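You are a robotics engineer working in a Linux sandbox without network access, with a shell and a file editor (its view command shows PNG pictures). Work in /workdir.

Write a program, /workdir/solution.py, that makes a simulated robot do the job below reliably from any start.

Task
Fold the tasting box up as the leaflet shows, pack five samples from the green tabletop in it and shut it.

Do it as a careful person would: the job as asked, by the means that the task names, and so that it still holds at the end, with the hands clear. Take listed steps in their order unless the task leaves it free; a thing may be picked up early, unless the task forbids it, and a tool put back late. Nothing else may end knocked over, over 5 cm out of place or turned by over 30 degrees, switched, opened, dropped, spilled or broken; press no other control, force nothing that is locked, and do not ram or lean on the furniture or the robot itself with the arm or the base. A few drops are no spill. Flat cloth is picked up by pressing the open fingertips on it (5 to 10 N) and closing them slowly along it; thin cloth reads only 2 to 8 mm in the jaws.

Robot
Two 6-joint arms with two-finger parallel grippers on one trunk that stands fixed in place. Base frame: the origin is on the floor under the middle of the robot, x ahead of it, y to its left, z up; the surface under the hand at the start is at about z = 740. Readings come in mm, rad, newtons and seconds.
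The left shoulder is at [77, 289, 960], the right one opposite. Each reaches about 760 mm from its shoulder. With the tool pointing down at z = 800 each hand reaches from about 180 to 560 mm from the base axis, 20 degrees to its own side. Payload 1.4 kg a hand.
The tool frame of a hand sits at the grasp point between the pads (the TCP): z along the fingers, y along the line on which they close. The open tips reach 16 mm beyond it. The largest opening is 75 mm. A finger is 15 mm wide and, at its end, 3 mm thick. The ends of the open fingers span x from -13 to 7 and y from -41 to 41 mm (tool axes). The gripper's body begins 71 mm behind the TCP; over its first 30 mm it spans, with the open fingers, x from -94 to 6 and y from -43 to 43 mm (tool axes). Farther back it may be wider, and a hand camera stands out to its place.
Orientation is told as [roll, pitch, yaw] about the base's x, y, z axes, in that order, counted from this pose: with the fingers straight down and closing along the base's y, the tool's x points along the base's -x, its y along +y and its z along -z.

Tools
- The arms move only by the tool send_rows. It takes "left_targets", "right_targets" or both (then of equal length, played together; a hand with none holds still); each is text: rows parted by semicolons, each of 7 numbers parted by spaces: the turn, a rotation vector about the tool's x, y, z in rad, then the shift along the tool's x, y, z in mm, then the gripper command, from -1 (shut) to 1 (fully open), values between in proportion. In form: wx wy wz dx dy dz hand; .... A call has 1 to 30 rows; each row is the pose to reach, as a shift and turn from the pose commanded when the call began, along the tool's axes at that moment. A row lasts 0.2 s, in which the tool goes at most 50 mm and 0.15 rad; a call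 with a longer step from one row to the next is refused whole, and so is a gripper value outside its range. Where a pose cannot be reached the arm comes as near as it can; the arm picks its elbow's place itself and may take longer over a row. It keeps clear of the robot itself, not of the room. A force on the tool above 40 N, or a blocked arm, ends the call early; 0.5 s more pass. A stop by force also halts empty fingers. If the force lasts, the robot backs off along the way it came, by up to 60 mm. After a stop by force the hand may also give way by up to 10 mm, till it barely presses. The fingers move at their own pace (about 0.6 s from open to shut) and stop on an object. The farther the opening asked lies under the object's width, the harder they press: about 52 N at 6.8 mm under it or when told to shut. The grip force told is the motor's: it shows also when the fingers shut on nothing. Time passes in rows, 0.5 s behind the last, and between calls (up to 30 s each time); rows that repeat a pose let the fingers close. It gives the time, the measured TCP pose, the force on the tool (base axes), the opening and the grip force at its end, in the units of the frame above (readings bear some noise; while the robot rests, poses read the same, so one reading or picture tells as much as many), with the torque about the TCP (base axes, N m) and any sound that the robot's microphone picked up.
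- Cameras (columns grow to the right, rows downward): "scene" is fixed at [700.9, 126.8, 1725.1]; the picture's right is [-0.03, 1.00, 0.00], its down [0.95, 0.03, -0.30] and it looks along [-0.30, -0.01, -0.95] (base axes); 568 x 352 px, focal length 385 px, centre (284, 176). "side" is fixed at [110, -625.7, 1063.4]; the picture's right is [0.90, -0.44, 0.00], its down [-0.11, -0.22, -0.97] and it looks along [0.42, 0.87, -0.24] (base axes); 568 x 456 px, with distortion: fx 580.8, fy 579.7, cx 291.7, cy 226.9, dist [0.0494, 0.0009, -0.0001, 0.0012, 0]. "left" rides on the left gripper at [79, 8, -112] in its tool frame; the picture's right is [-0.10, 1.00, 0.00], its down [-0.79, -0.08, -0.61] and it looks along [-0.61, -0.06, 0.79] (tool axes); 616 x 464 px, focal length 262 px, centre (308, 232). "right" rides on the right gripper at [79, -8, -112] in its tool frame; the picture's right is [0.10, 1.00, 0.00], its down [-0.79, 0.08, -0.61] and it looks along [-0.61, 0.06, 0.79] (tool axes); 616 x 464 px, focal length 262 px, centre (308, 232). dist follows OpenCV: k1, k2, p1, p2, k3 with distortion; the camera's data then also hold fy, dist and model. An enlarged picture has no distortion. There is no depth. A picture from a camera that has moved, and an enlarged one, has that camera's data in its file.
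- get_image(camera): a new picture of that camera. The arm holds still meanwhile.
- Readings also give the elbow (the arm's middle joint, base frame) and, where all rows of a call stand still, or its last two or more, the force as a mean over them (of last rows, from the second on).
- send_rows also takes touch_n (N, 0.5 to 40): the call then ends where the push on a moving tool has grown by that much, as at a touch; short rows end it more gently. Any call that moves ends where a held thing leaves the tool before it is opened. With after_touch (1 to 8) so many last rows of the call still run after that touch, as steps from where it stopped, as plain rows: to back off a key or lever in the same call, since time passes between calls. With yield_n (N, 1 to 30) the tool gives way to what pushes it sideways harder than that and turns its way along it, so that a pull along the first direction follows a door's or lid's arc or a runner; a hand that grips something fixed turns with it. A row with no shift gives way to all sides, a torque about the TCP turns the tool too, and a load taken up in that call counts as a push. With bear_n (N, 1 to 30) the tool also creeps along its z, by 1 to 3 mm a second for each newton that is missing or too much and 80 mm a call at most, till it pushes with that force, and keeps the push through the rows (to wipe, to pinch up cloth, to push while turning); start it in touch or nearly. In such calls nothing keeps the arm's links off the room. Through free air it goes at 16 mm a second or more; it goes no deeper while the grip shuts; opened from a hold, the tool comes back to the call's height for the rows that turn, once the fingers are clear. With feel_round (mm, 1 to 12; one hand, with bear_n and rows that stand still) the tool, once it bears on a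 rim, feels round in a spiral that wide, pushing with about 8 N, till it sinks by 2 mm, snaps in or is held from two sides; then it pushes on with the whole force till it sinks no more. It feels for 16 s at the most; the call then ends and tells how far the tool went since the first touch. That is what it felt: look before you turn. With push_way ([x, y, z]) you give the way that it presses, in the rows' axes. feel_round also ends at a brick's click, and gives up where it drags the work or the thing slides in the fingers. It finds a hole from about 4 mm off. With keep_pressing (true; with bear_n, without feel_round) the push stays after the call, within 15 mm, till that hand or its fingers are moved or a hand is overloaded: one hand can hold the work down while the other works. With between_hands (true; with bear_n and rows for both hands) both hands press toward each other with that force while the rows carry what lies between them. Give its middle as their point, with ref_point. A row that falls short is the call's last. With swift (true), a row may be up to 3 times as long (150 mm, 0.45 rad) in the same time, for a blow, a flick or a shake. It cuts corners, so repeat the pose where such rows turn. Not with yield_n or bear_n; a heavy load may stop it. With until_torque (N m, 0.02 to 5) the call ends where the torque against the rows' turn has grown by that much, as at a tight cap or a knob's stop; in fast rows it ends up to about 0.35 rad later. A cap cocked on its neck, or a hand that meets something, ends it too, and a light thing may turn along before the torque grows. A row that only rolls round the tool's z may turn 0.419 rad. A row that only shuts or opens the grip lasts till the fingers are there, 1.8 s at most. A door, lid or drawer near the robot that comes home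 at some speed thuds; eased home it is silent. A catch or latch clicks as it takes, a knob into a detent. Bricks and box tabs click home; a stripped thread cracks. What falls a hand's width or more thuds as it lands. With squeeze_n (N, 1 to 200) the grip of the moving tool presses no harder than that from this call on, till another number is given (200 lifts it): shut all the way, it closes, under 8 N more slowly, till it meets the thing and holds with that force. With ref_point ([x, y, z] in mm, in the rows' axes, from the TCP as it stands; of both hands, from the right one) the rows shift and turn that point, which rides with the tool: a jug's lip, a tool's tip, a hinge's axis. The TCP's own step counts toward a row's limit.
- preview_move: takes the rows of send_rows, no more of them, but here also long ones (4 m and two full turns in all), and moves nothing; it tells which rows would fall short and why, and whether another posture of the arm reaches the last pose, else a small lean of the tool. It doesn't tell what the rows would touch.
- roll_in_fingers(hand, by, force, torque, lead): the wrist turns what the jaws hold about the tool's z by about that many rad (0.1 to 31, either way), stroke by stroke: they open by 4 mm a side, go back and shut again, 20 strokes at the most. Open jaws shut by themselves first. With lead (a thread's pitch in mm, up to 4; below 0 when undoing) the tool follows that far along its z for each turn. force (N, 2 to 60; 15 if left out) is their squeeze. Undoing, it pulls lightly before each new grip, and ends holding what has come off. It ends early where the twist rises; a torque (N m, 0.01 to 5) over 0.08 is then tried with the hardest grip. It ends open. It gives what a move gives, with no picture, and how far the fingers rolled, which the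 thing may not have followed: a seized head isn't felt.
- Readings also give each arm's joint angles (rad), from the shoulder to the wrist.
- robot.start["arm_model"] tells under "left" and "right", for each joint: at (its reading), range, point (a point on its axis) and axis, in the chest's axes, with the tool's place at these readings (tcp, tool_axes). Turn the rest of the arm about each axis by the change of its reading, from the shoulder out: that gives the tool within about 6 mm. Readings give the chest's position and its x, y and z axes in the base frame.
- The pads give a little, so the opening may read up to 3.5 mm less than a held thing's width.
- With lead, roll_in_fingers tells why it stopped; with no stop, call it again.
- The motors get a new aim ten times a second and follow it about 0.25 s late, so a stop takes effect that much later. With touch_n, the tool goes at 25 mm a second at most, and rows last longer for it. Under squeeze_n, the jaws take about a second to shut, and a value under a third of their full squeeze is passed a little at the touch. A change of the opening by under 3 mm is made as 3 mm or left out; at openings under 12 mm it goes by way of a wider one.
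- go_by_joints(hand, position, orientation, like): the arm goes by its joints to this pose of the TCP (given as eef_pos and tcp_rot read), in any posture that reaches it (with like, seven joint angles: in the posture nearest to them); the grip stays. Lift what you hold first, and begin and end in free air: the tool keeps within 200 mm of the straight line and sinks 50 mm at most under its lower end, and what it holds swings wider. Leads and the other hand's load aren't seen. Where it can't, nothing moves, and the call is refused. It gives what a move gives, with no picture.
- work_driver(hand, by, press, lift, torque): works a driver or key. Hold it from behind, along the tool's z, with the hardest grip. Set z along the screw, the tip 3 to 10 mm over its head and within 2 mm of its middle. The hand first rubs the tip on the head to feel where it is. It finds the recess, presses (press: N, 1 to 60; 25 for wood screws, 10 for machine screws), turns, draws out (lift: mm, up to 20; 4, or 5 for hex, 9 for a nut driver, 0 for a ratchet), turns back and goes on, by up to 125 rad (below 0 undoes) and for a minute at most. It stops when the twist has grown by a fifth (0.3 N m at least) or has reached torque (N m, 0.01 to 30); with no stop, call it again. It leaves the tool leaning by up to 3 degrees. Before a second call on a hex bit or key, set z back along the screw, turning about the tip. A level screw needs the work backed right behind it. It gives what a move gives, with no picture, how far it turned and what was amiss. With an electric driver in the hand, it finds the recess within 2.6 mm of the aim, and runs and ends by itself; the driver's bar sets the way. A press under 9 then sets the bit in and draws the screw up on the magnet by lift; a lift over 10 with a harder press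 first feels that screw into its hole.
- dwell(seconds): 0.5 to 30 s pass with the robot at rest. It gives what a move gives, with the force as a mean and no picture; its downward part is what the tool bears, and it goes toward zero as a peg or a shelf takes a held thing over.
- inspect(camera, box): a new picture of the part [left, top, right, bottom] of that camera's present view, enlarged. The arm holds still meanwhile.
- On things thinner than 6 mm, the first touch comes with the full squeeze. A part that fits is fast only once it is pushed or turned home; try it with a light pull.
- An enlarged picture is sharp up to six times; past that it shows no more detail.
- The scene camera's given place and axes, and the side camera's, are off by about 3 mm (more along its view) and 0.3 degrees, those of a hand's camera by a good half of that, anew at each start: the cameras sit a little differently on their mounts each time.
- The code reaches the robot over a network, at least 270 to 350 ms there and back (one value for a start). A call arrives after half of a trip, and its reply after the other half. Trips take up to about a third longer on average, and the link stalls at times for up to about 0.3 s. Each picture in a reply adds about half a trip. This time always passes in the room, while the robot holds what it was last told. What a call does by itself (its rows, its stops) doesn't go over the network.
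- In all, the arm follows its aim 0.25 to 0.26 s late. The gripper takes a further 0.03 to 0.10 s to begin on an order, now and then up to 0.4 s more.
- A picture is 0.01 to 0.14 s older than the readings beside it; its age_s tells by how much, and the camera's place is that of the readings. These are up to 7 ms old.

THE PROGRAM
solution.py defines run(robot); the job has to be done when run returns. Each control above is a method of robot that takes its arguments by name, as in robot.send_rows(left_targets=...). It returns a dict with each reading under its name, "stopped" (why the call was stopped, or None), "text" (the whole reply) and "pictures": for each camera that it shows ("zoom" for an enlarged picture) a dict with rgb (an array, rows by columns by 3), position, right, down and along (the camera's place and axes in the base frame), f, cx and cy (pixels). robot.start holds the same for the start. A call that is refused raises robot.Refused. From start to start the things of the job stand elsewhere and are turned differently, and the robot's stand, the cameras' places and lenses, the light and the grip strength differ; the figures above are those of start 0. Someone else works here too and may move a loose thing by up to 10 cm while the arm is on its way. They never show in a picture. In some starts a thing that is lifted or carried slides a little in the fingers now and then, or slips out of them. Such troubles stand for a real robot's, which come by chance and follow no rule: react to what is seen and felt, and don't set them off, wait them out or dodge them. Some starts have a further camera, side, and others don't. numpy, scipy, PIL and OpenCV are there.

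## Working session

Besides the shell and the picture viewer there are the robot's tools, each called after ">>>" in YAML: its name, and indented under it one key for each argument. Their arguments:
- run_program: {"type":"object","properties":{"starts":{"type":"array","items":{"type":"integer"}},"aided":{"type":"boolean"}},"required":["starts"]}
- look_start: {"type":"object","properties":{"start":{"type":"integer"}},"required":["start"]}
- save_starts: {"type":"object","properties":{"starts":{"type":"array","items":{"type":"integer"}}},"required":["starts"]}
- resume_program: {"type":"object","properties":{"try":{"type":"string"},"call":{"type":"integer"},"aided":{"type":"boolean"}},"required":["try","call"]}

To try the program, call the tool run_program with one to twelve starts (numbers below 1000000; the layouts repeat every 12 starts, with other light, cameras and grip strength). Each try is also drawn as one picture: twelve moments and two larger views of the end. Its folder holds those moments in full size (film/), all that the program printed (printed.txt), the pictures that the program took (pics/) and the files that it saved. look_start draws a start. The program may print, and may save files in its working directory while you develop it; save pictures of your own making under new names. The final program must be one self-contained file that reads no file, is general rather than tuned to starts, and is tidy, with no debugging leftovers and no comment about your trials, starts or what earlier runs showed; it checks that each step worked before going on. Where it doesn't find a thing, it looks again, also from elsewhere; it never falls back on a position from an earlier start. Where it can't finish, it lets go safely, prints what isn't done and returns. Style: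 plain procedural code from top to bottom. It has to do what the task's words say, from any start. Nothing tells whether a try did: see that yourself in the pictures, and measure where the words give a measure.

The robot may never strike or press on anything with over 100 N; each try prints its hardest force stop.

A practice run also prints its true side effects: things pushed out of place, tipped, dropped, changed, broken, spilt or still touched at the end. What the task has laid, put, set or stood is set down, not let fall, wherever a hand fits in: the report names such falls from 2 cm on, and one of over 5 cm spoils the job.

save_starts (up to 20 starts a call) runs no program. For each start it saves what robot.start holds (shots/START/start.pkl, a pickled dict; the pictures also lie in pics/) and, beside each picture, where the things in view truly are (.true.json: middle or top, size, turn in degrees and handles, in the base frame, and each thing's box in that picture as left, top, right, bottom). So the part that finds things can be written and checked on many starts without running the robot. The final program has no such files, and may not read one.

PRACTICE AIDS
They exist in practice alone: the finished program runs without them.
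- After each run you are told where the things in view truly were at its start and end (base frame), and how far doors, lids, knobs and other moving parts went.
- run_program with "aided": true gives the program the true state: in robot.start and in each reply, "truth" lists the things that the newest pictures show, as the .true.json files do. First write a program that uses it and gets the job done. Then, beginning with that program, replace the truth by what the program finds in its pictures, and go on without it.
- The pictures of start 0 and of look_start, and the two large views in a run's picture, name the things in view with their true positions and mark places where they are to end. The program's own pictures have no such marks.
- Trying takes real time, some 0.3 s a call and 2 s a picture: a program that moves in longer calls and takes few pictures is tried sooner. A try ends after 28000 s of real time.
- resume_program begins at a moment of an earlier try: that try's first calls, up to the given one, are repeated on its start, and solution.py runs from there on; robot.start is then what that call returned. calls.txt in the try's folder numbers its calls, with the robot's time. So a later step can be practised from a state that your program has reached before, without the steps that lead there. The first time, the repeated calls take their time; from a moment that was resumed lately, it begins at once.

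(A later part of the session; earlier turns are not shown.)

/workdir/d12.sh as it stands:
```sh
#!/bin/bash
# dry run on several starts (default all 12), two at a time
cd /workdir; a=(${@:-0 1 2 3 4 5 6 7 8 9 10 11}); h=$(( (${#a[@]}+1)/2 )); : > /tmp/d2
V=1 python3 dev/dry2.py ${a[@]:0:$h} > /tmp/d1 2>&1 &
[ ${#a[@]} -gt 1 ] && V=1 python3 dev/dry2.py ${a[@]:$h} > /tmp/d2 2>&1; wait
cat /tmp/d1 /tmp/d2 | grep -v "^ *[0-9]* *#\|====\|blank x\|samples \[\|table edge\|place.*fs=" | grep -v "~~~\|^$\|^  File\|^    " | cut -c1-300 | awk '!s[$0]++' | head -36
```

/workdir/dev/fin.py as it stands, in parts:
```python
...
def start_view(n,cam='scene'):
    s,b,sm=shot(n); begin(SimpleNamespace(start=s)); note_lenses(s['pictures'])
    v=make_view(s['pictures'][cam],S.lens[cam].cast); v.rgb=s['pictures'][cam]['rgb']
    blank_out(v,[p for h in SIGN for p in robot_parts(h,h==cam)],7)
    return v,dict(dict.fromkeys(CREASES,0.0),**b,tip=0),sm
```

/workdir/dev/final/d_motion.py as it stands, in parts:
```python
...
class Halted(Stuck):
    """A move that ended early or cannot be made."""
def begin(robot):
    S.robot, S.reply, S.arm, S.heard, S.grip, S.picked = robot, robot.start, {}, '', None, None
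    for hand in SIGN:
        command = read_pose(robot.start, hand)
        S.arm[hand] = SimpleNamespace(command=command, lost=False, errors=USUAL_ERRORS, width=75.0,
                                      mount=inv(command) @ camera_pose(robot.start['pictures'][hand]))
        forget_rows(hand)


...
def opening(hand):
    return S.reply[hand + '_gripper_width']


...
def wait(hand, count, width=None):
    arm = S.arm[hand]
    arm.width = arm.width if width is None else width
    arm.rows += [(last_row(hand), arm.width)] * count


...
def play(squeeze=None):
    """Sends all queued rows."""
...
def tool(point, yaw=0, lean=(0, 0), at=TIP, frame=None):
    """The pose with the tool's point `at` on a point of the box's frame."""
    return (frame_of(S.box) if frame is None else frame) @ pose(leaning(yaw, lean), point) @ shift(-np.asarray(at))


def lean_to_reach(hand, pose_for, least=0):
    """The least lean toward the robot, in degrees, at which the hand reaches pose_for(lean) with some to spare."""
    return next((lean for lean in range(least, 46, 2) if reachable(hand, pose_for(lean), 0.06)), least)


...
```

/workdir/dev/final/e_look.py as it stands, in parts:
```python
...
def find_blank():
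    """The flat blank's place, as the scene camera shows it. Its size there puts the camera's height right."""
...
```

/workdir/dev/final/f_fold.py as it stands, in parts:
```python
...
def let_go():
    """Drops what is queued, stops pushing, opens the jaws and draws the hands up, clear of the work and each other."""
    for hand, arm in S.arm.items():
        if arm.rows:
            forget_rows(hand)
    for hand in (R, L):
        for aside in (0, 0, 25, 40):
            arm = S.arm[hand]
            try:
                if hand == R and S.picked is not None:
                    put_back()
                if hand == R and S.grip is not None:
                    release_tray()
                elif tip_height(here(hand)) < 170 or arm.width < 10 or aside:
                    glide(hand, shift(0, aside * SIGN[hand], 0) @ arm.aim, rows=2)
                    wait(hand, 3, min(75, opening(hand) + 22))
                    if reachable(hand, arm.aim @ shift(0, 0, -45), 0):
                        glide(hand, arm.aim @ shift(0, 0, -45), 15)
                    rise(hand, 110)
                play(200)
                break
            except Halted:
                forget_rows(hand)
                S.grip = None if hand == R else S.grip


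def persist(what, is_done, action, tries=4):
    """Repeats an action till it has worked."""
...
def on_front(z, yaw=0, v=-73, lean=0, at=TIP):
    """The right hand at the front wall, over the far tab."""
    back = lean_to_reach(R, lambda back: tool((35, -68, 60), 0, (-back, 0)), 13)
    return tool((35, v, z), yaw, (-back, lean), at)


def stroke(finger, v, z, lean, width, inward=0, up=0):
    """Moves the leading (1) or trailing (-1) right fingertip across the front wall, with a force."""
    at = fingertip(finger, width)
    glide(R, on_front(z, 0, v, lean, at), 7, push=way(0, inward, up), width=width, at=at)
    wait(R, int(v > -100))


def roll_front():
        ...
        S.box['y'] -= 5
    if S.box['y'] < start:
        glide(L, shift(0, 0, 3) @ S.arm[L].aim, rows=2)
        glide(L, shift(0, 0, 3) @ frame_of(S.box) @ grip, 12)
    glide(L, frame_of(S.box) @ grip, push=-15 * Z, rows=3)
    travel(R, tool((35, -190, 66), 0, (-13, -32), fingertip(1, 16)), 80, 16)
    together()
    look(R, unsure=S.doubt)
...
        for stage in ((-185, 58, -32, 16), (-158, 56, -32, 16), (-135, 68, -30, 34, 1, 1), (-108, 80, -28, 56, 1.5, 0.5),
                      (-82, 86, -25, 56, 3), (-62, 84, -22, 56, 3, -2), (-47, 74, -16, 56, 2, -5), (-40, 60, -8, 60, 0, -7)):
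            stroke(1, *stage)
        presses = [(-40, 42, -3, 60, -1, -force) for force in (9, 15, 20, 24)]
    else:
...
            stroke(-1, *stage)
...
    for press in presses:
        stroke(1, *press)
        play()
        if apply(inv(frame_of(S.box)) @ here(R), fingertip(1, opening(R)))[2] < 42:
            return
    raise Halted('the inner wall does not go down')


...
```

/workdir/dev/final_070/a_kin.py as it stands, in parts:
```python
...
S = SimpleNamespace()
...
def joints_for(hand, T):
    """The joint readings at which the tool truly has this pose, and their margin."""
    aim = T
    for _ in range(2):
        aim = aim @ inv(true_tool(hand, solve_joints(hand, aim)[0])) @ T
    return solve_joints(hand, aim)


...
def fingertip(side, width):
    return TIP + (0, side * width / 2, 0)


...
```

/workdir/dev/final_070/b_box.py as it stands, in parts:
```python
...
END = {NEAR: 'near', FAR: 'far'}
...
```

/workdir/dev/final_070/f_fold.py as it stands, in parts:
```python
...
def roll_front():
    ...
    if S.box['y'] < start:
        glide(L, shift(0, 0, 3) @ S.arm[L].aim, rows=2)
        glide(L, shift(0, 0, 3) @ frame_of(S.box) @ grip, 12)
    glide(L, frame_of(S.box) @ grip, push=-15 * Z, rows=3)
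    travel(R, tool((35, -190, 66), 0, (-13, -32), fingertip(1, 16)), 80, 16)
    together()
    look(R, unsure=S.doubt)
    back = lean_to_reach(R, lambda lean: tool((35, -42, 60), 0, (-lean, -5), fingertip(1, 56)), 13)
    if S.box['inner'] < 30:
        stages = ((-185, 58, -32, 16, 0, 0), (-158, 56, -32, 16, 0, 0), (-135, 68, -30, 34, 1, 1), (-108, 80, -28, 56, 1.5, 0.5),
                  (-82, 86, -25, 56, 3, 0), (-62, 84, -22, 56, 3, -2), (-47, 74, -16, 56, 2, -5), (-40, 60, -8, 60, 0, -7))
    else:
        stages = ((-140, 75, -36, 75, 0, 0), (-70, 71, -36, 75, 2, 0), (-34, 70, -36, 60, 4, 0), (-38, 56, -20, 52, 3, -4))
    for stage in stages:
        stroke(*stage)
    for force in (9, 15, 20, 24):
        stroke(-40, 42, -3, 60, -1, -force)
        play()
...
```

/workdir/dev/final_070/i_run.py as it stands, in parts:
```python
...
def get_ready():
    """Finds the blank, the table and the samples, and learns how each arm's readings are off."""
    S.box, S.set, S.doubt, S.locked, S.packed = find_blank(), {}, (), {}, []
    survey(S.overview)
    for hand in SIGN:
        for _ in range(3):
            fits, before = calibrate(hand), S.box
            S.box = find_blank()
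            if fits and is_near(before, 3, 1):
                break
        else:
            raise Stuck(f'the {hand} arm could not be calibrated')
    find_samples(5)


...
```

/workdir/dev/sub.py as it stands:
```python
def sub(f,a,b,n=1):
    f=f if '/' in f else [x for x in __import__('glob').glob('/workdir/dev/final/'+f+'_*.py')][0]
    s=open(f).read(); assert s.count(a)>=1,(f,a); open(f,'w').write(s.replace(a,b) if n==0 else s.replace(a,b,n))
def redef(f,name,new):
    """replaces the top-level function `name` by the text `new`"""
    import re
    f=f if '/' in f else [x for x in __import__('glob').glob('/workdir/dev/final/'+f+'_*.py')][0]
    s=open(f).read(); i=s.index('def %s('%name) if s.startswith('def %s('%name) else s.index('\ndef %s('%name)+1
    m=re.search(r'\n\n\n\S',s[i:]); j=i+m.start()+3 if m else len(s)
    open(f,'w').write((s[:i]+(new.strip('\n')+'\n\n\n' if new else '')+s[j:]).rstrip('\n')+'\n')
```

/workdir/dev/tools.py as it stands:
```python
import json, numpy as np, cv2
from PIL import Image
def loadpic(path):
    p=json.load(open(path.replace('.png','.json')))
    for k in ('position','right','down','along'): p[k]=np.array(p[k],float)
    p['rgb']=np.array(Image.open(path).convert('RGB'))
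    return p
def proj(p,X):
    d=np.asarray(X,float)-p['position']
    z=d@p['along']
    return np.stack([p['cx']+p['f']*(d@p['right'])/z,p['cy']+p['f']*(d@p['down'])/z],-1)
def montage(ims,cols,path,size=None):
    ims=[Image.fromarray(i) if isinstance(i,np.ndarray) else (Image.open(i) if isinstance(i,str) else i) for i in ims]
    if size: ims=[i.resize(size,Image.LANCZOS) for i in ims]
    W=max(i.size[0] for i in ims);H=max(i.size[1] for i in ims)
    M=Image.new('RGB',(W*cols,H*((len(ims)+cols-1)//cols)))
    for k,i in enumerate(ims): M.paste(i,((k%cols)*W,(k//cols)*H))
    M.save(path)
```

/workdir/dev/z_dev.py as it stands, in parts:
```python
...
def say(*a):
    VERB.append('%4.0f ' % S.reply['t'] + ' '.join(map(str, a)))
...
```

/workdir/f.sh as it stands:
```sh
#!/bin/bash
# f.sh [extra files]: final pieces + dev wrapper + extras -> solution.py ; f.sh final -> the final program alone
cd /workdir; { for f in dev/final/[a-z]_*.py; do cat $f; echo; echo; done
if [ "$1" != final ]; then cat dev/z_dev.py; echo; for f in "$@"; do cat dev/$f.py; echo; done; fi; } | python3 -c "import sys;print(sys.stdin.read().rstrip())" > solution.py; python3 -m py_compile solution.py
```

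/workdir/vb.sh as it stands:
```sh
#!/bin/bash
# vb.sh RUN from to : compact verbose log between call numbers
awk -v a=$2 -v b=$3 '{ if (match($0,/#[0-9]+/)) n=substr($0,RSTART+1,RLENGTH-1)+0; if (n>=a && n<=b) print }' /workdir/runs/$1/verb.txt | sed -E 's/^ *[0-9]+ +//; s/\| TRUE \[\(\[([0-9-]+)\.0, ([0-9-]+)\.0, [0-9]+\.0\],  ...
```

```bash
cd /workdir; W=170 ./vb.sh 072_start223 246 400 | grep -v "come_to_rest\|pinch"
```

```text
#246 look r moved 11: front=40 inner=1 ns=82 nfe=81 nbe=80 fs=80 ffe=84 fbe=83 x=403 y=63 yaw=1 
#248 roll_front r[32 -77 36] e[-3 -7 -4] F[-5 -4 9] w60.3 N0 
STAGED let go
#249 let_go r[26 -74 107] e[1 -1 -3] F[1 -1 -3] w75 N0 
#250 let_go l[-94 58 109] e[4 -3 -1] F[-1 0 -3] w24 N0 
#251 look moved 1: front=52 top=46 ns=82 nfe=81 nbe=80 fs=86 ffe=84 fbe=83 x=404 y=63 yaw=1 
#254 look l moved 0: front=53 top=44 ns=82 nfe=81 nbe=80 fs=85 ffe=84 fbe=83 x=405 y=63 yaw=1 
#258 look r moved 4: front=52 top=44 inner=-1 ns=82 nfe=81 nbe=80 fs=84 ffe=86 fbe=82 x=400 y=62 yaw=2 
#260 roll_front r[31 -68 46] e[-4 2 6] F[-6 -5 11] w59.6 N1 
#261 roll_front r[30 -70 42] e[-5 0 1] F[0 1 15] w59.8 N2 
#262 roll_front r[30 -71 34] e[-5 -1 -7] F[0 1 17] w59.8 N2 
STAGED let go
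#263 let_go r[26 -70 107] e[1 2 -3] F[0 -1 -3] w74.8 N0 
#264 let_go l[-84 59 111] e[7 -2 1] F[-2 -1 -3] w24 N0 
#265 look moved 7: front=52 top=46 inner=-1 ns=82 nfe=81 nbe=80 fs=85 ffe=86 fbe=82 x=407 y=63 yaw=1 
#268 look l moved 0: front=53 top=42 inner=-1 ns=82 nfe=81 nbe=80 fs=84 ffe=86 fbe=82 x=407 y=63 yaw=1 
#272 look r moved 7: front=52 top=44 ns=82 nfe=81 nbe=80 fs=83 ffe=86 fbe=82 x=400 y=62 yaw=2 
#274 roll_front r[11 -101 10] e[-25 -31 -31] F[-7 -7 1] w60.5 N0 
STAGED let go
#275 let_go r[30 -73 108] e[5 -1 -2] F[0 0 -3] w75 N0 
#276 let_go l[-82 58 113] e[7 -4 3] F[-1 -1 -2] w24 N0 
#277 look moved 9: front=44 top=51 inner=-2 ns=82 nfe=81 nbe=80 fs=85 ffe=86 fbe=82 x=409 y=64 yaw=1 
#280 look l moved 0: front=44 top=51 inner=-2 ns=82 nfe=81 nbe=80 fs=83 ffe=86 fbe=82 x=409 y=64 yaw=1 
#284 look r moved 7: front=43 top=52 inner=-1 ns=82 nfe=81 nbe=80 fs=83 ffe=86 fbe=82 x=403 y=63 yaw=2 
#286 roll_front r[10 -102 7] e[-25 -32 -33] F[-8 -8 1] w60.1 N0 
STAGED let go
#287 let_go r[29 -72 107] e[4 0 -3] F[0 -1 -4] w75 N0 
#288 let_go l[-83 59 109] e[6 -3 -1] F[-1 0 -3] w24 N0 
#289 look moved 9: front=45 top=51 inner=-2 ns=82 nfe=81 nbe=80 fs=85 ffe=86 fbe=82 x=412 y=64 yaw=2 
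#292 look l moved 0: front=45 top=49 inner=-2 ns=82 nfe=81 nbe=80 fs=84 ffe=86 fbe=82 x=412 y=64 yaw=2 
#296 look r moved 5: front=44 top=51 inner=-1 ns=82 nfe=81 nbe=80 fs=83 ffe=87 fbe=82 x=407 y=63 yaw=2 
#298 roll_front r[11 -101 8] e[-25 -31 -33] F[-7 -7 2] w60.1 N0 
#299 clasp_front r[17 -76 30] e[-18 -3 14] F[4 5 5] w2.9 N24 
#300 let_go r[30 -76 107] e[5 -3 -3] F[0 -1 -3] w24.9 N0 
#301 let_go l[-85 57 112] e[6 -4 2] F[-1 0 -3] w24.2 N0 
#302 look moved 7: front=45 top=51 inner=-1 ns=82 nfe=81 nbe=80 fs=80 ffe=87 fbe=82 x=414 y=66 yaw=2 
#305 look l moved 0: front=45 top=51 inner=-1 ns=81 nfe=81 nbe=80 fs=80 ffe=87 fbe=81 x=414 y=66 yaw=2 
#309 look r moved 5: front=44 top=52 inner=2 ns=81 nfe=81 nbe=80 fs=79 ffe=86 fbe=81 x=409 y=64 yaw=3 
#311 roll_front r[11 -101 7] e[-24 -31 -33] F[-7 -6 1] w59.8 N0 
#312 clasp_front r[18 -74 30] e[-17 -1 14] F[6 7 6] w2.2 N60 
#313 let_go r[31 -75 110] e[6 -2 0] F[1 0 -4] w24.2 N0 
#314 let_go l[-87 57 111] e[5 -5 1] F[-2 -1 -3] w24.2 N0 
#315 look moved 10: front=48 top=52 ns=81 nfe=81 nbe=80 fs=78 ffe=86 fbe=81 x=418 y=66 yaw=3 
#318 look l moved 0: front=48 top=48 ns=81 nfe=81 nbe=80 fs=78 ffe=86 fbe=81 x=418 y=66 yaw=3 
#322 look r moved 5: front=46 top=50 ns=81 nfe=81 nbe=80 fs=77 ffe=87 fbe=81 x=414 y=64 yaw=4 
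#324 roll_front r[33 -58 48] e[-2 12 8] F[-6 -4 11] w60.5 N1 
#325 roll_front r[31 -58 46] e[-4 12 5] F[-3 -1 14] w60.5 N2 
#326 roll_front r[30 -59 41] e[-6 11 1] F[0 2 20] w60.5 N2 
#327 roll_front r[28 -62 32] e[-7 8 -9] F[0 0 20] w60.5 N2 
#328 clasp_front r[27 -72 5] e[-8 1 -11] F[6 8 -5] w8.4 N60 
#329 lead_tabs_in r[32 -72 19] e[-3 1 -9] F[-4 -2 -7] w8.4 N60 
#330 lead_tabs_in r[29 -72 13] e[-6 1 -5] F[-1 0 22] w8.6 N32 
#331 lead_tabs_in r[28 -73 12] e[-7 0 -6] F[0 3 23] w8.8 N26 
#332 lead_tabs_in r[29 -73 13] e[-6 0 -5] F[-1 2 22] w8.8 N19 
#333 lead_tabs_in r[29 -73 6] e[-6 0 -12] F[-2 1 19] w9.2 N14 
#334 lead_tabs_in r[36 -73 24] e[1 0 -4] F[2 4 0] w8.4 N60 
#335 lead_tabs_in r[33 -73 17] e[-2 0 -1] F[-2 -1 23] w8.6 N32 
#336 lead_tabs_in r[33 -73 17] e[-2 0 -1] F[1 2 24] w8.8 N25 
#337 lead_tabs_in r[33 -73 17] e[-2 0 -1] F[-1 0 24] w8.8 N18 
#338 lead_tabs_in r[33 -73 7] e[-2 0 -11] F[0 2 20] w9.2 N15 
#339 lead_tabs_in r[38 -73 28] e[3 0 0] F[6 4 1] w8.4 N35 
#340 lead_tabs_in r[35 -74 21] e[0 -1 3] F[-2 0 24] w8.4 N35 
#341 lead_tabs_in r[35 -74 21] e[0 -1 3] F[-1 1 24] w8.4 N35 
#342 lead_tabs_in r[35 -74 21] e[0 -1 3] F[-1 1 25] w8.4 N35 
#343 lead_tabs_in r[35 -74 21] e[0 -1 3] F[-1 0 24] w8.4 N36 
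#344 lead_tabs_in r[39 -73 26] e[4 0 -2] F[4 4 0] w8.4 N41 
#345 lead_tabs_in r[36 -74 19] e[1 -1 1] F[0 2 24] w8.4 N42 
#346 lead_tabs_in r[36 -74 19] e[1 -1 1] F[1 1 24] w8.4 N41 
#347 lead_tabs_in r[36 -74 19] e[1 -1 1] F[0 2 24] w8.4 N41 
#348 lead_tabs_in r[36 -74 19] e[1 -1 1] F[2 1 23] w8.4 N41 
#351 look r moved 3: front=52 top=48 inner=61 ns=81 nfe=81 nbe=80 fs=84 ffe=87 fbe=82 x=416 y=62 yaw=4 
#354 look r moved 1: front=52 top=44 inner=61 ns=81 nfe=81 nbe=80 fs=84 ffe=87 fbe=81 x=415 y=63 yaw=4 
#356 roll_front r[39 -50 46] e[4 11 9] F[-8 -10 7] w38.9 N0 
#357 roll_front r[38 -51 40] e[3 11 3] F[-1 -5 10] w38.9 N0 
#358 roll_front r[37 -51 33] e[2 11 -4] F[2 -2 10] w39.2 N1 
#359 clasp_front r[38 -67 28] e[3 6 12] F[8 8 2] w8.8 N28 
#360 lead_tabs_in r[36 -70 30] e[1 3 2] F[2 3 0] w8.1 N60 
#361 lead_tabs_in r[32 -71 24] e[-3 2 6] F[-2 0 25] w8.4 N31 
#362 lead_tabs_in r[33 -70 24] e[-2 3 6] F[-4 -2 26] w8.6 N25 
#363 lead_tabs_in r[33 -71 22] e[-2 2 4] F[-1 2 25] w8.8 N19 
#364 lead_tabs_in r[33 -71 10] e[-2 2 -8] F[0 1 20] w9.2 N16 
#365 lead_tabs_in r[37 -71 25] e[2 2 -3] F[4 4 0] w8.1 N60 
#366 lead_tabs_in r[33 -72 19] e[-2 1 1] F[1 2 23] w8.4 N31 
#367 lead_tabs_in r[33 -72 19] e[-2 1 1] F[2 5 23] w8.6 N25 
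#368 lead_tabs_in r[33 -72 18] e[-2 1 0] F[2 4 22] w8.8 N19 
#369 lead_tabs_in r[33 -72 11] e[-2 1 -7] F[-2 0 20] w9.2 N14 
#370 lead_tabs_in r[36 -71 26] e[1 2 -2] F[3 3 0] w8.1 N60 
#371 lead_tabs_in r[32 -73 20] e[-3 0 2] F[-1 1 24] w8.4 N31 
#372 lead_tabs_in r[33 -73 20] e[-2 0 2] F[-1 0 24] w8.6 N25 
#373 lead_tabs_in r[32 -73 20] e[-3 0 2] F[0 2 23] w8.6 N18 
#374 lead_tabs_in r[33 -73 10] e[-2 0 -8] F[1 1 20] w9.2 N16 
#375 lead_tabs_in r[37 -73 27] e[2 0 -1] F[2 2 0] w8.6 N28 
#376 lead_tabs_in r[34 -73 21] e[-1 0 3] F[-4 -1 25] w8.6 N29 
#377 lead_tabs_in r[34 -73 21] e[-1 0 3] F[-4 -2 25] w8.6 N28 
#378 lead_tabs_in r[34 -73 21] e[-1 0 3] F[-2 -1 25] w8.6 N28 
#379 lead_tabs_in r[35 -72 22] e[0 1 4] F[-3 -2 25] w8.6 N28 
#382 look r moved 4: front=53 top=46 inner=61 ns=81 nfe=81 nbe=80 fs=85 ffe=87 fbe=82 x=419 y=62 yaw=4 
#385 look r moved 1: front=52 top=44 inner=62 ns=81 nfe=81 nbe=80 fs=84 ffe=87 fbe=82 x=418 y=62 yaw=4 
#387 roll_front r[40 -50 47] e[5 11 10] F[-7 -9 7] w38.5 N0 
#388 roll_front r[39 -51 41] e[4 11 4] F[-4 -7 10] w38.5 N0 
#389 roll_front r[37 -51 33] e[2 11 -4] F[2 -2 13] w38.5 N1 
#390 clasp_front r[38 -66 27] e[3 7 11] F[4 5 1] w8.8 N29 
#391 lead_tabs_in r[37 -68 32] e[2 5 4] F[1 3 0] w8.4 N35 
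#392 lead_tabs_in r[34 -70 25] e[-1 3 7] F[-1 1 26] w8.4 N34 
#393 lead_tabs_in r[34 -70 25] e[-1 3 7] F[-2 1 25] w8.4 N35 
#394 lead_tabs_in r[34 -70 25] e[-1 3 7] F[-2 1 26] w8.4 N34 
#395 lead_tabs_in r[34 -70 25] e[-1 3 7] F[0 1 26] w8.4 N35 
#396 lead_tabs_in r[38 -70 27] e[3 3 -1] F[1 2 -1] w8.1 N60 
#397 lead_tabs_in r[34 -71 21] e[-1 2 3] F[2 4 25] w8.4 N32 
#398 lead_tabs_in r[34 -71 21] e[-1 2 3] F[4 4 26] w8.6 N24 
#399 lead_tabs_in r[34 -71 20] e[-1 2 2] F[2 2 24] w8.8 N19 
#400 lead_tabs_in r[34 -72 10] e[-1 1 -8] F[0 1 20] w9.2 N15 
```

```bash
cd /workdir; cat > /tmp/ed2.py <<'EOF'
exec(open('/workdir/dev/sub.py').read())
sub('f', "    if S.box['inner'] < 30:\n", "    if S.box['top'] + S.box['inner'] < 20:\n")
sub('f', """        for stage in ((-140, 62, -36, 75), (-126, 31, -36, 75), (-81, 38, -36, 75, 6), (-81, 36, -36, 46, 6), (-81, 36, -18, 41, 6, -2)):
            stroke(-1, *stage)
        presses = [(-42, 38, -3, 39, 4, -force) for force in (5, 10, 15, 20, 24)]
""", """        for stage in ((-200, 44, -44, 50), (-140, 36, -44, 50), (-81, 37, -44, 50, 4), (-81, 36, -30, 44, 4, -2),
                      (-81, 36, -16, 41, 4, -4)):
            stroke(-1, *stage)
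        presses = [(-42, 38, -3, 39, 2, -force) for force in (7, 12, 16, 20, 24)]
""")
sub('f', """    A strip that has been rolled before and has sprung back is first stood up by the trailing finger.\"\"\"""",
 """    A strip that has been rolled before bends too easily to stand the wall up, so the trailing finger does that.\"\"\"""")
EOF
python3 /tmp/ed2.py
cat > dev/y.py <<'EOF'
# experiment: the rolled wall is let go of twice, to practise taking it up again
_roll, _n = roll_front, [0]
def roll_front():
    _roll()
    _n[0] += 1
    if _n[0] == 2:
        stroke(1, -51, 20, 0, 35, 0, -7); stroke(1, -56, 14, 0, 27, 0, -5); play()
    if _n[0] <= 2:
        say('STAGED let go'); raise Halted('staged')
def fold_front():
    persist('folding the front wall', lambda: S.locked, work_on_front, 4)
LAST = 'raise_back_wall'
EOF
./f.sh y
cat > /tmp/chk.py <<'EOF'
exec(open('/workdir/dev/fin.py').read())
v,box,sm=start_view(7)
for x,y in ((400,62),(437,122),(445,130),(380,70)):
    S.box=dict(box,x=x,y=y,yaw=1)
    out=[]
    for f,v_,z,lean,w in ((-1,-200,44,-44,50),(-1,-140,36,-44,50),(-1,-81,37,-44,50),(-1,-81,36,-30,44),(-1,-81,36,-16,41),(1,-42,38,-3,39),(1,-40,42,-3,60),(1,-45,30,0,46),(1,-56,14,0,27)):
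        T=on_front(z,0,v_,lean,fingertip(f,w)); out.append(round(joints_for(R,T)[1],2))
    old=lean_to_reach(R, lambda lean: tool((35, -73, 66), 0, (-lean, 0)), 13); new=lean_to_reach(R, lambda back: tool((35, -68, 60), 0, (-back, 0)), 13)
    print(x,y,old,new,[float(o) for o in out])
EOF
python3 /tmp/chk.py
```

```text
400 62 13 13 [0.81, 0.87, 0.94, 1.18, 1.02, 0.69, 0.73, 0.66, 0.69]
437 122 17 17 [0.89, 0.96, 1.03, 0.88, 0.53, 0.17, 0.22, 0.14, 0.17]
445 130 19 21 [0.92, 1.01, 1.08, 0.92, 0.57, 0.2, 0.25, 0.16, 0.19]
380 70 13 13 [0.82, 0.89, 0.96, 1.2, 1.07, 0.79, 0.82, 0.76, 0.79]
```

>>> resume_program:
  try: "070_start223"
  call: 234

```text
start 223: the program ran to its end; ended at 766 s after 58 calls; force stops 0; side effects: none; picture: runs/073_start223/film.png
truly, at the start (base frame, mm): tasting box middle [348.0, 45.0, 741.0], turned -21.0 degrees; sample middle [540.0, -226.0, 751.0], turned -100.0 degrees; tasting box inside top [349.0, 47.0, 743.0], turned -21.0 degrees; sample middle [423.0, -194.0, 751.0], turned -61.0 degrees; sample middle [256.0, -227.0, 751.0], turned -97.0 degrees; sample middle [516.0, -102.0, 751.0], turned -88.0 degrees; sample middle [323.0, -228.0, 751.0], turned -91.0 degrees; tasting box left side middle [234.0, 88.0, 741.0], turned to -0.0 degrees (shut 90.0, open 0.0); tasting box back wall middle [384.0, 141.0, 741.0], turned to 0.0 degrees (shut 90.0, open 0.0); tasting box front wall middle [312.0, -51.0, 741.0], turned to -0.0 degrees (shut 90.0, open 0.0); tasting box left back ear middle [270.0, 183.0, 741.0], turned to 0.0 degrees (shut 90.0, open 0.0); tasting box left front ear middle [198.0, -8.0, 741.0], turned to -0.0 degrees (shut 90.0, open 0.0); tasting box wall top middle [302.0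, -78.0, 741.0], turned to 0.0 degrees (shut 90.0, open 0.0); tasting box inner wall middle [292.0, -104.0, 741.0], turned to 0.0 degrees (shut 90.0, open 0.0); tasting box right front ear middle [426.0, -94.0, 741.0], turned to -0.0 degrees (shut 90.0, open 0.0); tasting box right side middle [462.0, 2.0, 741.0], turned to -0.0 degrees (shut 90.0, open 0.0)
truly, at the end (base frame, mm): tasting box middle [400.0, 62.0, 741.0], turned -4.0 degrees; sample middle [540.0, -226.0, 751.0], turned -100.0 degrees; tasting box inside top [400.0, 64.0, 743.0], turned -4.0 degrees; sample middle [423.0, -194.0, 751.0], turned -61.0 degrees; sample middle [256.0, -227.0, 751.0], turned -97.0 degrees; sample middle [516.0, -102.0, 751.0], turned -88.0 degrees; sample middle [323.0, -228.0, 751.0], turned -91.0 degrees; tasting box left back ear middle [336.0, 149.0, 766.0], turned to 71.0 degrees (shut 90.0, open 0.0); tasting box left side middle [304.0, 68.0, 767.0], turned to 91.5 degrees (shut 90.0, open 0.0); tasting box wall top middle [395.0, -11.0, 793.0], turned to 80.1 degrees (shut 90.0, open 0.0); tasting box back wall middle [406.0, 164.0, 742.0], turned to 0.1 degrees (shut 90.0, open 0.0); tasting box front wall middle [395.0, -14.0, 767.0], turned to 89.5 degrees (shut 90.0, open 0.0); tasting box left front ear middle [329.0, -7.0, 766.0], turned to 89.6 degrees (shut 90.0, open 0.0); tasting box inner wall middle [395.0, -7.0, 769.0], turned to 98.9 degrees (shut 90.0, open 0.0); tasting box right front ear middle [463.0, -15.0, 768.0], turned to 89.6 degrees (shut 90.0, open 0.0); tasting box right back ear middle [473.0, 134.0, 768.0], turned to 82.9 degrees (shut 90.0, open 0.0)
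truly, parts that move: tasting box left side turns from 90 (shut) to 0 (open) degrees: -0 at the start, -0 to 91.7 on the way, 91.5 at the end; tasting box back wall turns from 90 (shut) to 0 (open) degrees: 0 at the start, 0 to 7.2 on the way, 0.1 at the end; tasting box front wall turns from 90 (shut) to 0 (open) degrees: -0 at the start, -0.2 to 90.5 on the way, 89.5 at the end; tasting box left back ear turns from 90 (shut) to 0 (open) degrees: 0 at the start, 0 to 87 on the way, 71 at the end; tasting box left front ear turns from 90 (shut) to 0 (open) degrees: -0 at the start, -0 to 90 on the way, 89.6 at the end; tasting box wall top turns from 90 (shut) to 0 (open) degrees: 0 at the start, -0.1 to 98.3 on the way, 80.1 at the end; tasting box inner wall turns from 90 (shut) to 0 (open) degrees: 0 at the start, 0 to 111.2 on the way, 98.9 at the end; tasting box right front ear turns from 90 (shut) to 0 (open) degrees: -0 at the start, -0 to 100.6 on the way, 89.6 at the end
restored 072_start223 fold_front
folding the front wall: staged; looking again
folding the front wall: staged; looking again
reached raise_back_wall ff#234 rbw#292 wall 314
```

```bash
cd /workdir; W=150 ./vb.sh 073_start223 246 400 | grep -v "come_to_rest\|pinch\|look l m"
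```

```text
#246 look r moved 12: front=40 top=-1 inner=1 ns=82 nfe=81 nbe=80 fs=79 ffe=83 fbe=82 x=400 y=62 yaw=0 
#248 roll_front r[33 -76 36] e[-2 -6 -5] F[-5 -4 8] w60.3 N0 
STAGED let go
#249 let_go r[25 -74 107] e[0 -1 -3] F[0 -1 -3] w75 N0 
#250 let_go l[-91 58 109] e[5 -3 -1] F[-1 -1 -3] w24 N0 
#251 look moved 2: front=52 top=46 ns=82 nfe=81 nbe=80 fs=86 ffe=83 fbe=82 x=402 y=62 yaw=1 
#258 look r moved 4: front=51 top=46 inner=13 ns=82 nfe=81 nbe=80 fs=84 ffe=85 fbe=83 x=398 y=62 yaw=1 
#260 roll_front r[35 -55 35] e[0 7 -2] F[-6 -7 5] w38.1 N0 
#261 roll_front r[32 -61 10] e[-3 8 -4] F[2 3 7] w27.5 N2 
STAGED let go
#262 let_go r[37 -78 68] e[12 -8 -42] F[5 1 -16] w51.5 N12 
#263 let_go l[-86 56 111] e[6 -4 1] F[-1 -1 -3] w24.6 N0 
#266 let_go r[17 -71 153] e[2 -1 -1] F[0 0 -4] w72.4 N0 
#267 let_go l[-87 77 150] e[6 0 -1] F[-2 0 -3] w46.6 N0 
#269 look moved 4: front=52 top=43 inner=-1 ns=82 nfe=81 nbe=80 fs=84 ffe=85 fbe=83 x=399 y=59 yaw=-4 
#276 look r moved 6: front=53 top=41 inner=-2 ns=82 nfe=81 nbe=80 fs=84 ffe=84 fbe=81 x=394 y=57 yaw=-4 
#278 roll_front r[34 -55 28] e[-1 6 -9] F[-6 -5 3] w38.1 N0 
#279 clasp_front r[30 -71 10] e[-5 2 -6] F[7 7 -4] w8.4 N60 
#280 lead_tabs_in r[35 -71 25] e[0 2 -3] F[0 1 0] w8.6 N37 
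#281 lead_tabs_in r[31 -73 19] e[-4 0 1] F[0 2 25] w8.6 N37 
#282 lead_tabs_in r[31 -73 19] e[-4 0 1] F[0 3 24] w8.6 N37 
#283 lead_tabs_in r[31 -73 19] e[-4 0 1] F[1 2 26] w8.6 N37 
#284 lead_tabs_in r[31 -73 19] e[-4 0 1] F[-1 2 25] w8.6 N37 
#285 lead_tabs_in r[39 -72 28] e[4 1 0] F[4 4 0] w8.6 N60 
#286 lead_tabs_in r[35 -72 22] e[0 1 4] F[4 2 25] w8.8 N32 
#287 lead_tabs_in r[35 -73 21] e[0 0 3] F[0 2 23] w8.8 N25 
#288 send_rows {'heard': 'click, click'}
#288 lead_tabs_in r[35 -73 21] e[0 0 3] F[2 2 24] w9 N20 
#292 look l r moved 2: front=90 top=83 inner=97 ns=90 nfe=90 nbe=80 fs=90 ffe=90 fbe=81 x=396 y=58 yaw=-3 
==== #292 raise_back_wall
```

```bash
cd /workdir; for s in 212 217 221; do echo "=== $s"; awk '/==== .*pack_samples/{f=1} /==== .*shut_lid/{f=0} f' runs/070_start$s/verb.txt | grep -E "STAGED|in tray|stray|drag|swept|STOP|UNREACH|BOX HAS|samples \[|put_in|pack_one|holds_sample" | sed -E 's/^ *[0-9]+ +//; s/ +/ /g; s/\[ /[/g; s/np.float64//g' | cut -c1-150 | awk '/STAGED/{g=1} g' | grep -v "holds_sample" | head -48; done
```

```text
=== 212
STAGED 2 
#376 pack_one r[24 -64 120] e[-1 2 0] F[2 0 -2] w12.0 N0 
samples [[514, -229, -1], [581, -329, -29], [466, -242, -1]]
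#398 in tray True ['x=419 y=94 z=3 yaw=210 tilt=-1'] 
stray to pick
#402 pack_one r[-5 11 8] e[-2 0 -3] F[0 -2 3] w24.6 N22 
#409 pack_one r[36 5 93] e[3 3 1] F[-1 0 -3] w31.1 N0 
#414 pack_one r[42 -328 7] e[0 -1 -1] F[0 1 4] w24.6 N21 
#420 pack_one r[8 3 92] e[4 1 0] F[0 0 -3] w31.1 N0 
#428 pack_one r[97 -310 11] e[3 0 3] F[0 1 5] w24.6 N21 
#429 put_in r[-18 -84 91] e[-5 4 -3] F[7 6 -1] w24.6 N21 
#430 put_in r[-16 -84 120] e[-3 4 0] F[1 2 -3] w0.0 N0 
STAGED 1 
#431 pack_one r[-16 -84 120] e[-3 4 0] F[2 2 -2] w12.0 N0 
samples [[404, -44, -20], [581, -329, -28]]
#441 pack_one r[-18 -124 7] e[-1 1 -1] F[-2 0 4] w24.6 N22 
#447 pack_one r[-20 3 92] e[5 1 0] F[-2 0 -4] w31.1 N0 
#453 pack_one r[162 -411 7] e[0 0 -1] F[-3 -1 3] w24.6 N21 
#454 put_in r[-22 2 87] e[-5 2 -7] F[8 8 -1] w24.6 N21 
#455 put_in r[-20 2 121] e[-3 2 1] F[-1 -2 -4] w0.0 N0 
STAGED 3 
#456 pack_one r[-20 3 121] e[-3 3 1] F[-1 -2 -3] w12.0 N0 
samples []
#478 in tray False [None] 
swept (array([436., 122.]), 61)
samples []
#504 in tray True ['x=462 y=104 z=24 yaw=63 tilt=2'] 
drag way (75, array([-0.7, 0.7]))
stray to pick
drag way (75, array([-0.7, 0.7]))
#507 drag r[33 15 34] e[-8 -7 -14] F[0 0 1] w0.0 N32 
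#508 drag r[50 33 77] e[9 11 15] F[-4 -6 2] w0.0 N32 
samples []
#529 in tray True ['x=461 y=104 z=24 yaw=62 tilt=2'] 
drag way (75, array([-0.7, 0.7]))
stray to pick
drag way (75, array([-0.7, 0.7]))
#532 drag r[34 18 40] e[-6 -4 -8] F[0 1 2] w0.0 N38 
#533 drag r[11 28 26] e[-19 -5 -22] F[11 9 -1] w0.0 N38 
UNREACHABLE right rise 649 drag 1939 [451. 115. 812.] (array([0.8, 1.2, 0.5, 1.1, 1.3, -0.7]), (0.03555394307903839))
drag way (75, array([-0.7, 0.7]))
#538 drag r[30 11 30] e[-10 -12 -18] F[-11 -10 0] w0.0 N42 
#539 drag r[45 24 67] e[5 1 5] F[-8 -8 1] w0.0 N42 
samples []
#560 in tray True ['x=375 y=78 yaw=16 tilt=-3'] 
drag way (30, array([-0.3, -0.9]))
stray to pick
drag way (30, array([-0.3, -0.9]))
=== 217
STAGED 2 
#345 pack_one r[23 -62 122] e[-2 3 2] F[0 0 -3] w12.0 N0 
samples [[527, -126, 1], [589, -155, -5], [463, -137, -7]]
#368 in tray True ['x=447 y=97 z=4 yaw=187 tilt=1'] 
stray to pick
#373 send_rows STOP stopped in row 10 (right hand): the held thing left the tool; the commanded pose is now the measured one {'stopped in row 10 (righ
#381 pack_one r[26 26 27] e[7 7 15] F[1 -1 8] w0.0 N40 
#382 pack_one r[20 21 91] e[1 3 -1] F[-5 -4 -2] w12.0 N0 
samples [[527, -126, 1], [589, -155, -6], [464, -137, -8]]
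#404 in tray True ['x=462 y=114 z=2 yaw=183 tilt=-2'] 
drag way (15, array([-0.9, -0.4]))
stray to pick
drag way (15, array([-0.9, -0.4]))
#406 drag r[39 35 26] e[-1 1 0] F[-1 -1 7] w0.0 N40 
#407 drag r[26 31 84] e[-1 3 2] F[-9 -9 -1] w0.0 N40 
samples [[527, -126, 1], [589, -155, -5], [463, -137, -8]]
#428 in tray True ['x=448 y=107 z=4 yaw=184 tilt=-1'] 
stray to pick
#431 pack_one r[20 27 7] e[-1 0 -6] F[6 4 3] w24.4 N25 
#439 pack_one r[39 6 95] e[6 4 3] F[-1 0 -4] w31.2 N0 
#447 pack_one r[45 -216 10] e[3 0 2] F[-1 -2 4] w24.4 N25 
#454 pack_one r[9 5 92] e[5 3 0] F[-1 -1 -4] w31.1 N0 
#462 pack_one r[107 -204 6] e[1 1 -2] F[1 -1 4] w24.4 N25 
#463 put_in r[-38 10 90] e[-6 5 -4] F[6 8 -1] w24.4 N25 
#464 put_in r[-38 10 122] e[-6 5 2] F[-2 -2 -3] w0.0 N19 
STAGED 0 
#465 pack_one r[-38 10 122] e[-6 5 2] F[0 0 -3] w12.0 N0 
samples [[589, -155, -5]]
#487 in tray True ['x=390 y=88 z=3 yaw=18'] 
drag way (15, array([-0.6, -0.8]))
stray to pick
drag way (15, array([-0.6, -0.8]))
#489 drag r[-34 11 26] e[-1 2 -1] F[5 5 10] w0.0 N39 
#490 drag r[-41 3 91] e[1 5 -1] F[-2 0 -2] w0.0 N39 
samples [[589, -155, -5]]
#512 in tray False [None] 
swept (array([370., 78.]), 61)
samples [[589, -155, -5]]
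#537 in tray True ['x=378 y=75 z=3 yaw=18 tilt=3'] 
stray to pick
#539 pack_one r[-46 -5 11] e[0 1 0] F[-4 -4 4] w24.4 N26 
#546 pack_one r[-21 4 94] e[4 2 2] F[-2 0 -4] w31.2 N0 
#553 pack_one r[164 -236 2] e[-5 -2 -6] F[-14 -2 2] w24.4 N25 
#554 put_in r[-63 -55 90] e[-1 4 -4] F[6 6 -1] w24.4 N26 
#555 put_in r[-64 -57 120] e[-2 1 0] F[0 -1 -4] w0.0 N19 
STAGED 2 
#556 pack_one r[-64 -57 120] e[-2 2 0] F[0 -1 -3] w12.0 N0 
samples []
=== 221
STAGED 2 
#333 pack_one r[20 -49 120] e[-5 5 0] F[0 0 0] w12.0 N0 
samples [[696, -225, -29], [594, -278, -26], [523, -245, 0]]
#355 in tray False [None] 
swept (array([428., 48.]), 61)
samples [[696, -226, -30], [594, -278, -26], [523, -245, 0]]
#378 in tray True ['x=445 y=112 z=1 yaw=150 tilt=-1'] 
drag way (15, array([-0.7, -0.7]))
stray to pick
drag way (15, array([-0.7, -0.7]))
#380 drag r[22 26 25] e[-2 -3 0] F[7 5 10] w0.0 N34 
#381 drag r[14 17 67] e[-1 -1 -15] F[-7 -7 -3] w0.0 N34 
samples [[696, -226, -30], [594, -278, -26], [523, -244, 0]]
#402 in tray True ['x=440 y=107 z=1 yaw=150'] 
stray to pick
#404 pack_one r[15 27 9] e[0 1 0] F[-3 -4 4] w24.5 N25 
#410 pack_one r[37 6 92] e[4 4 0] F[-6 -4 -2] w31.2 N0 
#416 pack_one r[107 -321 6] e[-1 3 -2] F[-4 0 3] w24.5 N25 
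#424 pack_one r[10 5 92] e[6 3 0] F[0 0 -3] w31.2 N0 
#432 pack_one r[165 -359 1] e[-13 1 -7] F[4 0 7] w24.5 N25 
#433 put_in r[-17 -88 89] e[-4 0 -5] F[6 5 -2] w24.5 N25 
#434 put_in r[-14 -85 122] e[-1 3 2] F[0 0 -2] w0.0 N19 
STAGED 1 
#435 pack_one r[-15 -84 122] e[-2 4 2] F[1 0 -3] w12.0 N0 
samples [[696, -225, -30], [457, -47, -78]]
#444 pack_one r[42 -130 7] e[0 1 -1] F[0 2 5] w21.6 N24 
#450 pack_one r[-21 5 92] e[4 3 0] F[-1 0 -3] w31.4 N0 
drag way (90, array([-1. , -0.1]))
#454 drag r[284 -310 20] e[-1 -6 -4] F[-1 -1 6] w0.0 N36 
#455 drag r[265 -310 20] e[-4 -5 -4] F[-1 0 2] w0.0 N37 
#456 drag r[249 -311 20] e[-4 -4 -4] F[13 0 3] w0.0 N37 
#457 drag r[233 -312 20] e[-5 -2 -4] F[0 0 2] w0.0 N37 
#458 drag r[216 -314 20] e[-6 -3 -4] F[6 0 3] w0.0 N37 
#459 drag r[198 -316 19] e[-9 -3 -5] F[-12 0 5] w0.0 N36 
#460 drag r[192 -318 61] e[1 -3 -11] F[-5 0 -1] w0.0 N36 
samples [[596, -232, -30]]
#470 pack_one r[181 -316 11] e[1 -3 3] F[-8 0 3] w24.6 N22 
#471 put_in r[-25 4 88] e[-8 4 -6] F[9 9 -2] w24.6 N21 
samples []
#496 in tray True ['x=438 y=88 z=24 yaw=-1 tilt=2'] 
drag way (45, array([0., -1.]))
stray to pick
drag way (45, array([0., -1.]))
#498 drag r[17 5 50] e[0 1 3] F[1 1 9] w0.0 N40 
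#499 drag r[20 -22 50] e[2 -11 2] F[6 7 4] w0.0 N40 
#500 drag r[19 -34 46] e[1 -8 -2] F[8 8 4] w0.0 N40 
#501 drag r[26 -44 91] e[7 -3 -1] F[0 0 -3] w0.0 N40 
samples []
```

```bash
cd /workdir; cat > /tmp/ed3.py <<'EOF'
exec(open('/workdir/dev/sub.py').read())
sub('f', "wait(hand, 3, min(75, opening(hand) + 22))", "wait(hand, 3, min(75, opening(hand) + (22 if hand == L or S.locked else 60)))")
sub('d', "S.robot, S.reply, S.arm, S.heard, S.grip, S.picked = robot, robot.start, {}, '', None, None",
    "S.robot, S.reply, S.arm, S.heard, S.locked, S.grip, S.picked = robot, robot.start, {}, '', {}, None, None")
sub('i', "S.box, S.set, S.doubt, S.locked, S.packed = find_blank(), {}, (), {}, []", "S.box, S.set, S.doubt, S.packed = find_blank(), {}, (), []")
EOF
python3 /tmp/ed3.py; ./f.sh; ./d12.sh | cut -c1-220; grep -c "reached END" /tmp/d1 /tmp/d2
```

```text
reached END rs#4 tei#82 ff#118 rbw#134 fwaf#154 ps#188 sl#244 wall 28
== start 0 time 745 calls 260 pics 11 cpu 28 {}
 649 drag way (45, array([-1. , -0.3]))
reached END rs#4 tei#87 ff#118 rbw#134 fwaf#154 ps#188 sl#236 wall 26
== start 1 time 720 calls 252 pics 10 cpu 26 {}
 108 place ns=80 x=395 y=170 yaw=0 room 27
== start 2 time 721 calls 252 pics 10 cpu 26 {}
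reached END rs#4 tei#91 ff#127 rbw#144 fwaf#164 ps#198 sl#262 wall 30
== start 3 time 781 calls 278 pics 11 cpu 30 {}
   5 place x=425 y=210 yaw=16 room 29
 672 drag way (165, array([-0.9, -0.4]))
reached END rs#4 tei#87 ff#118 rbw#134 fwaf#154 ps#188 sl#236 wall 27
== start 4 time 728 calls 252 pics 10 cpu 27 {}
reached END rs#4 tei#92 ff#128 rbw#145 fwaf#165 ps#199 sl#257 wall 29
== start 5 time 776 calls 273 pics 11 cpu 29 {}
   5 place x=425 y=160 yaw=20 room 126
 677 drag way (75, array([-1. , -0.1]))
reached END rs#4 tei#86 ff#117 rbw#133 fwaf#153 ps#187 sl#245 wall 28
== start 6 time 752 calls 261 pics 11 cpu 28 {}
   5 place x=395 y=210 yaw=-1 room 32
 652 drag way (75, array([-0.9, -0.3]))
reached END rs#4 tei#87 ff#118 rbw#134 fwaf#154 ps#188 sl#236 wall 25
== start 7 time 725 calls 252 pics 10 cpu 25 {('turn_ears_in', 'right leaflet'): (6, 89)}
reached END rs#4 tei#92 ff#128 rbw#144 fwaf#164 ps#198 sl#246 wall 27
== start 8 time 749 calls 262 pics 10 cpu 27 {}
   5 place x=395 y=160 yaw=-5 room 68
== start 9 time 720 calls 252 pics 10 cpu 25 {}
 106 place ns=80 x=395 y=160 yaw=0 room 81
reached END rs#4 tei#91 ff#127 rbw#144 fwaf#164 ps#198 sl#257 wall 28
== start 10 time 771 calls 273 pics 11 cpu 28 {}
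   5 place x=415 y=160 yaw=6 room 31
 671 drag way (90, array([-0.9, -0.4]))
reached END rs#4 tei#82 ff#118 rbw#134 fwaf#154 ps#188 sl#236 wall 26
== start 11 time 720 calls 252 pics 10 cpu 26 {('raise_sides', 'left leaflet'): (6, 6)}
/tmp/d1:6
/tmp/d2:6
```

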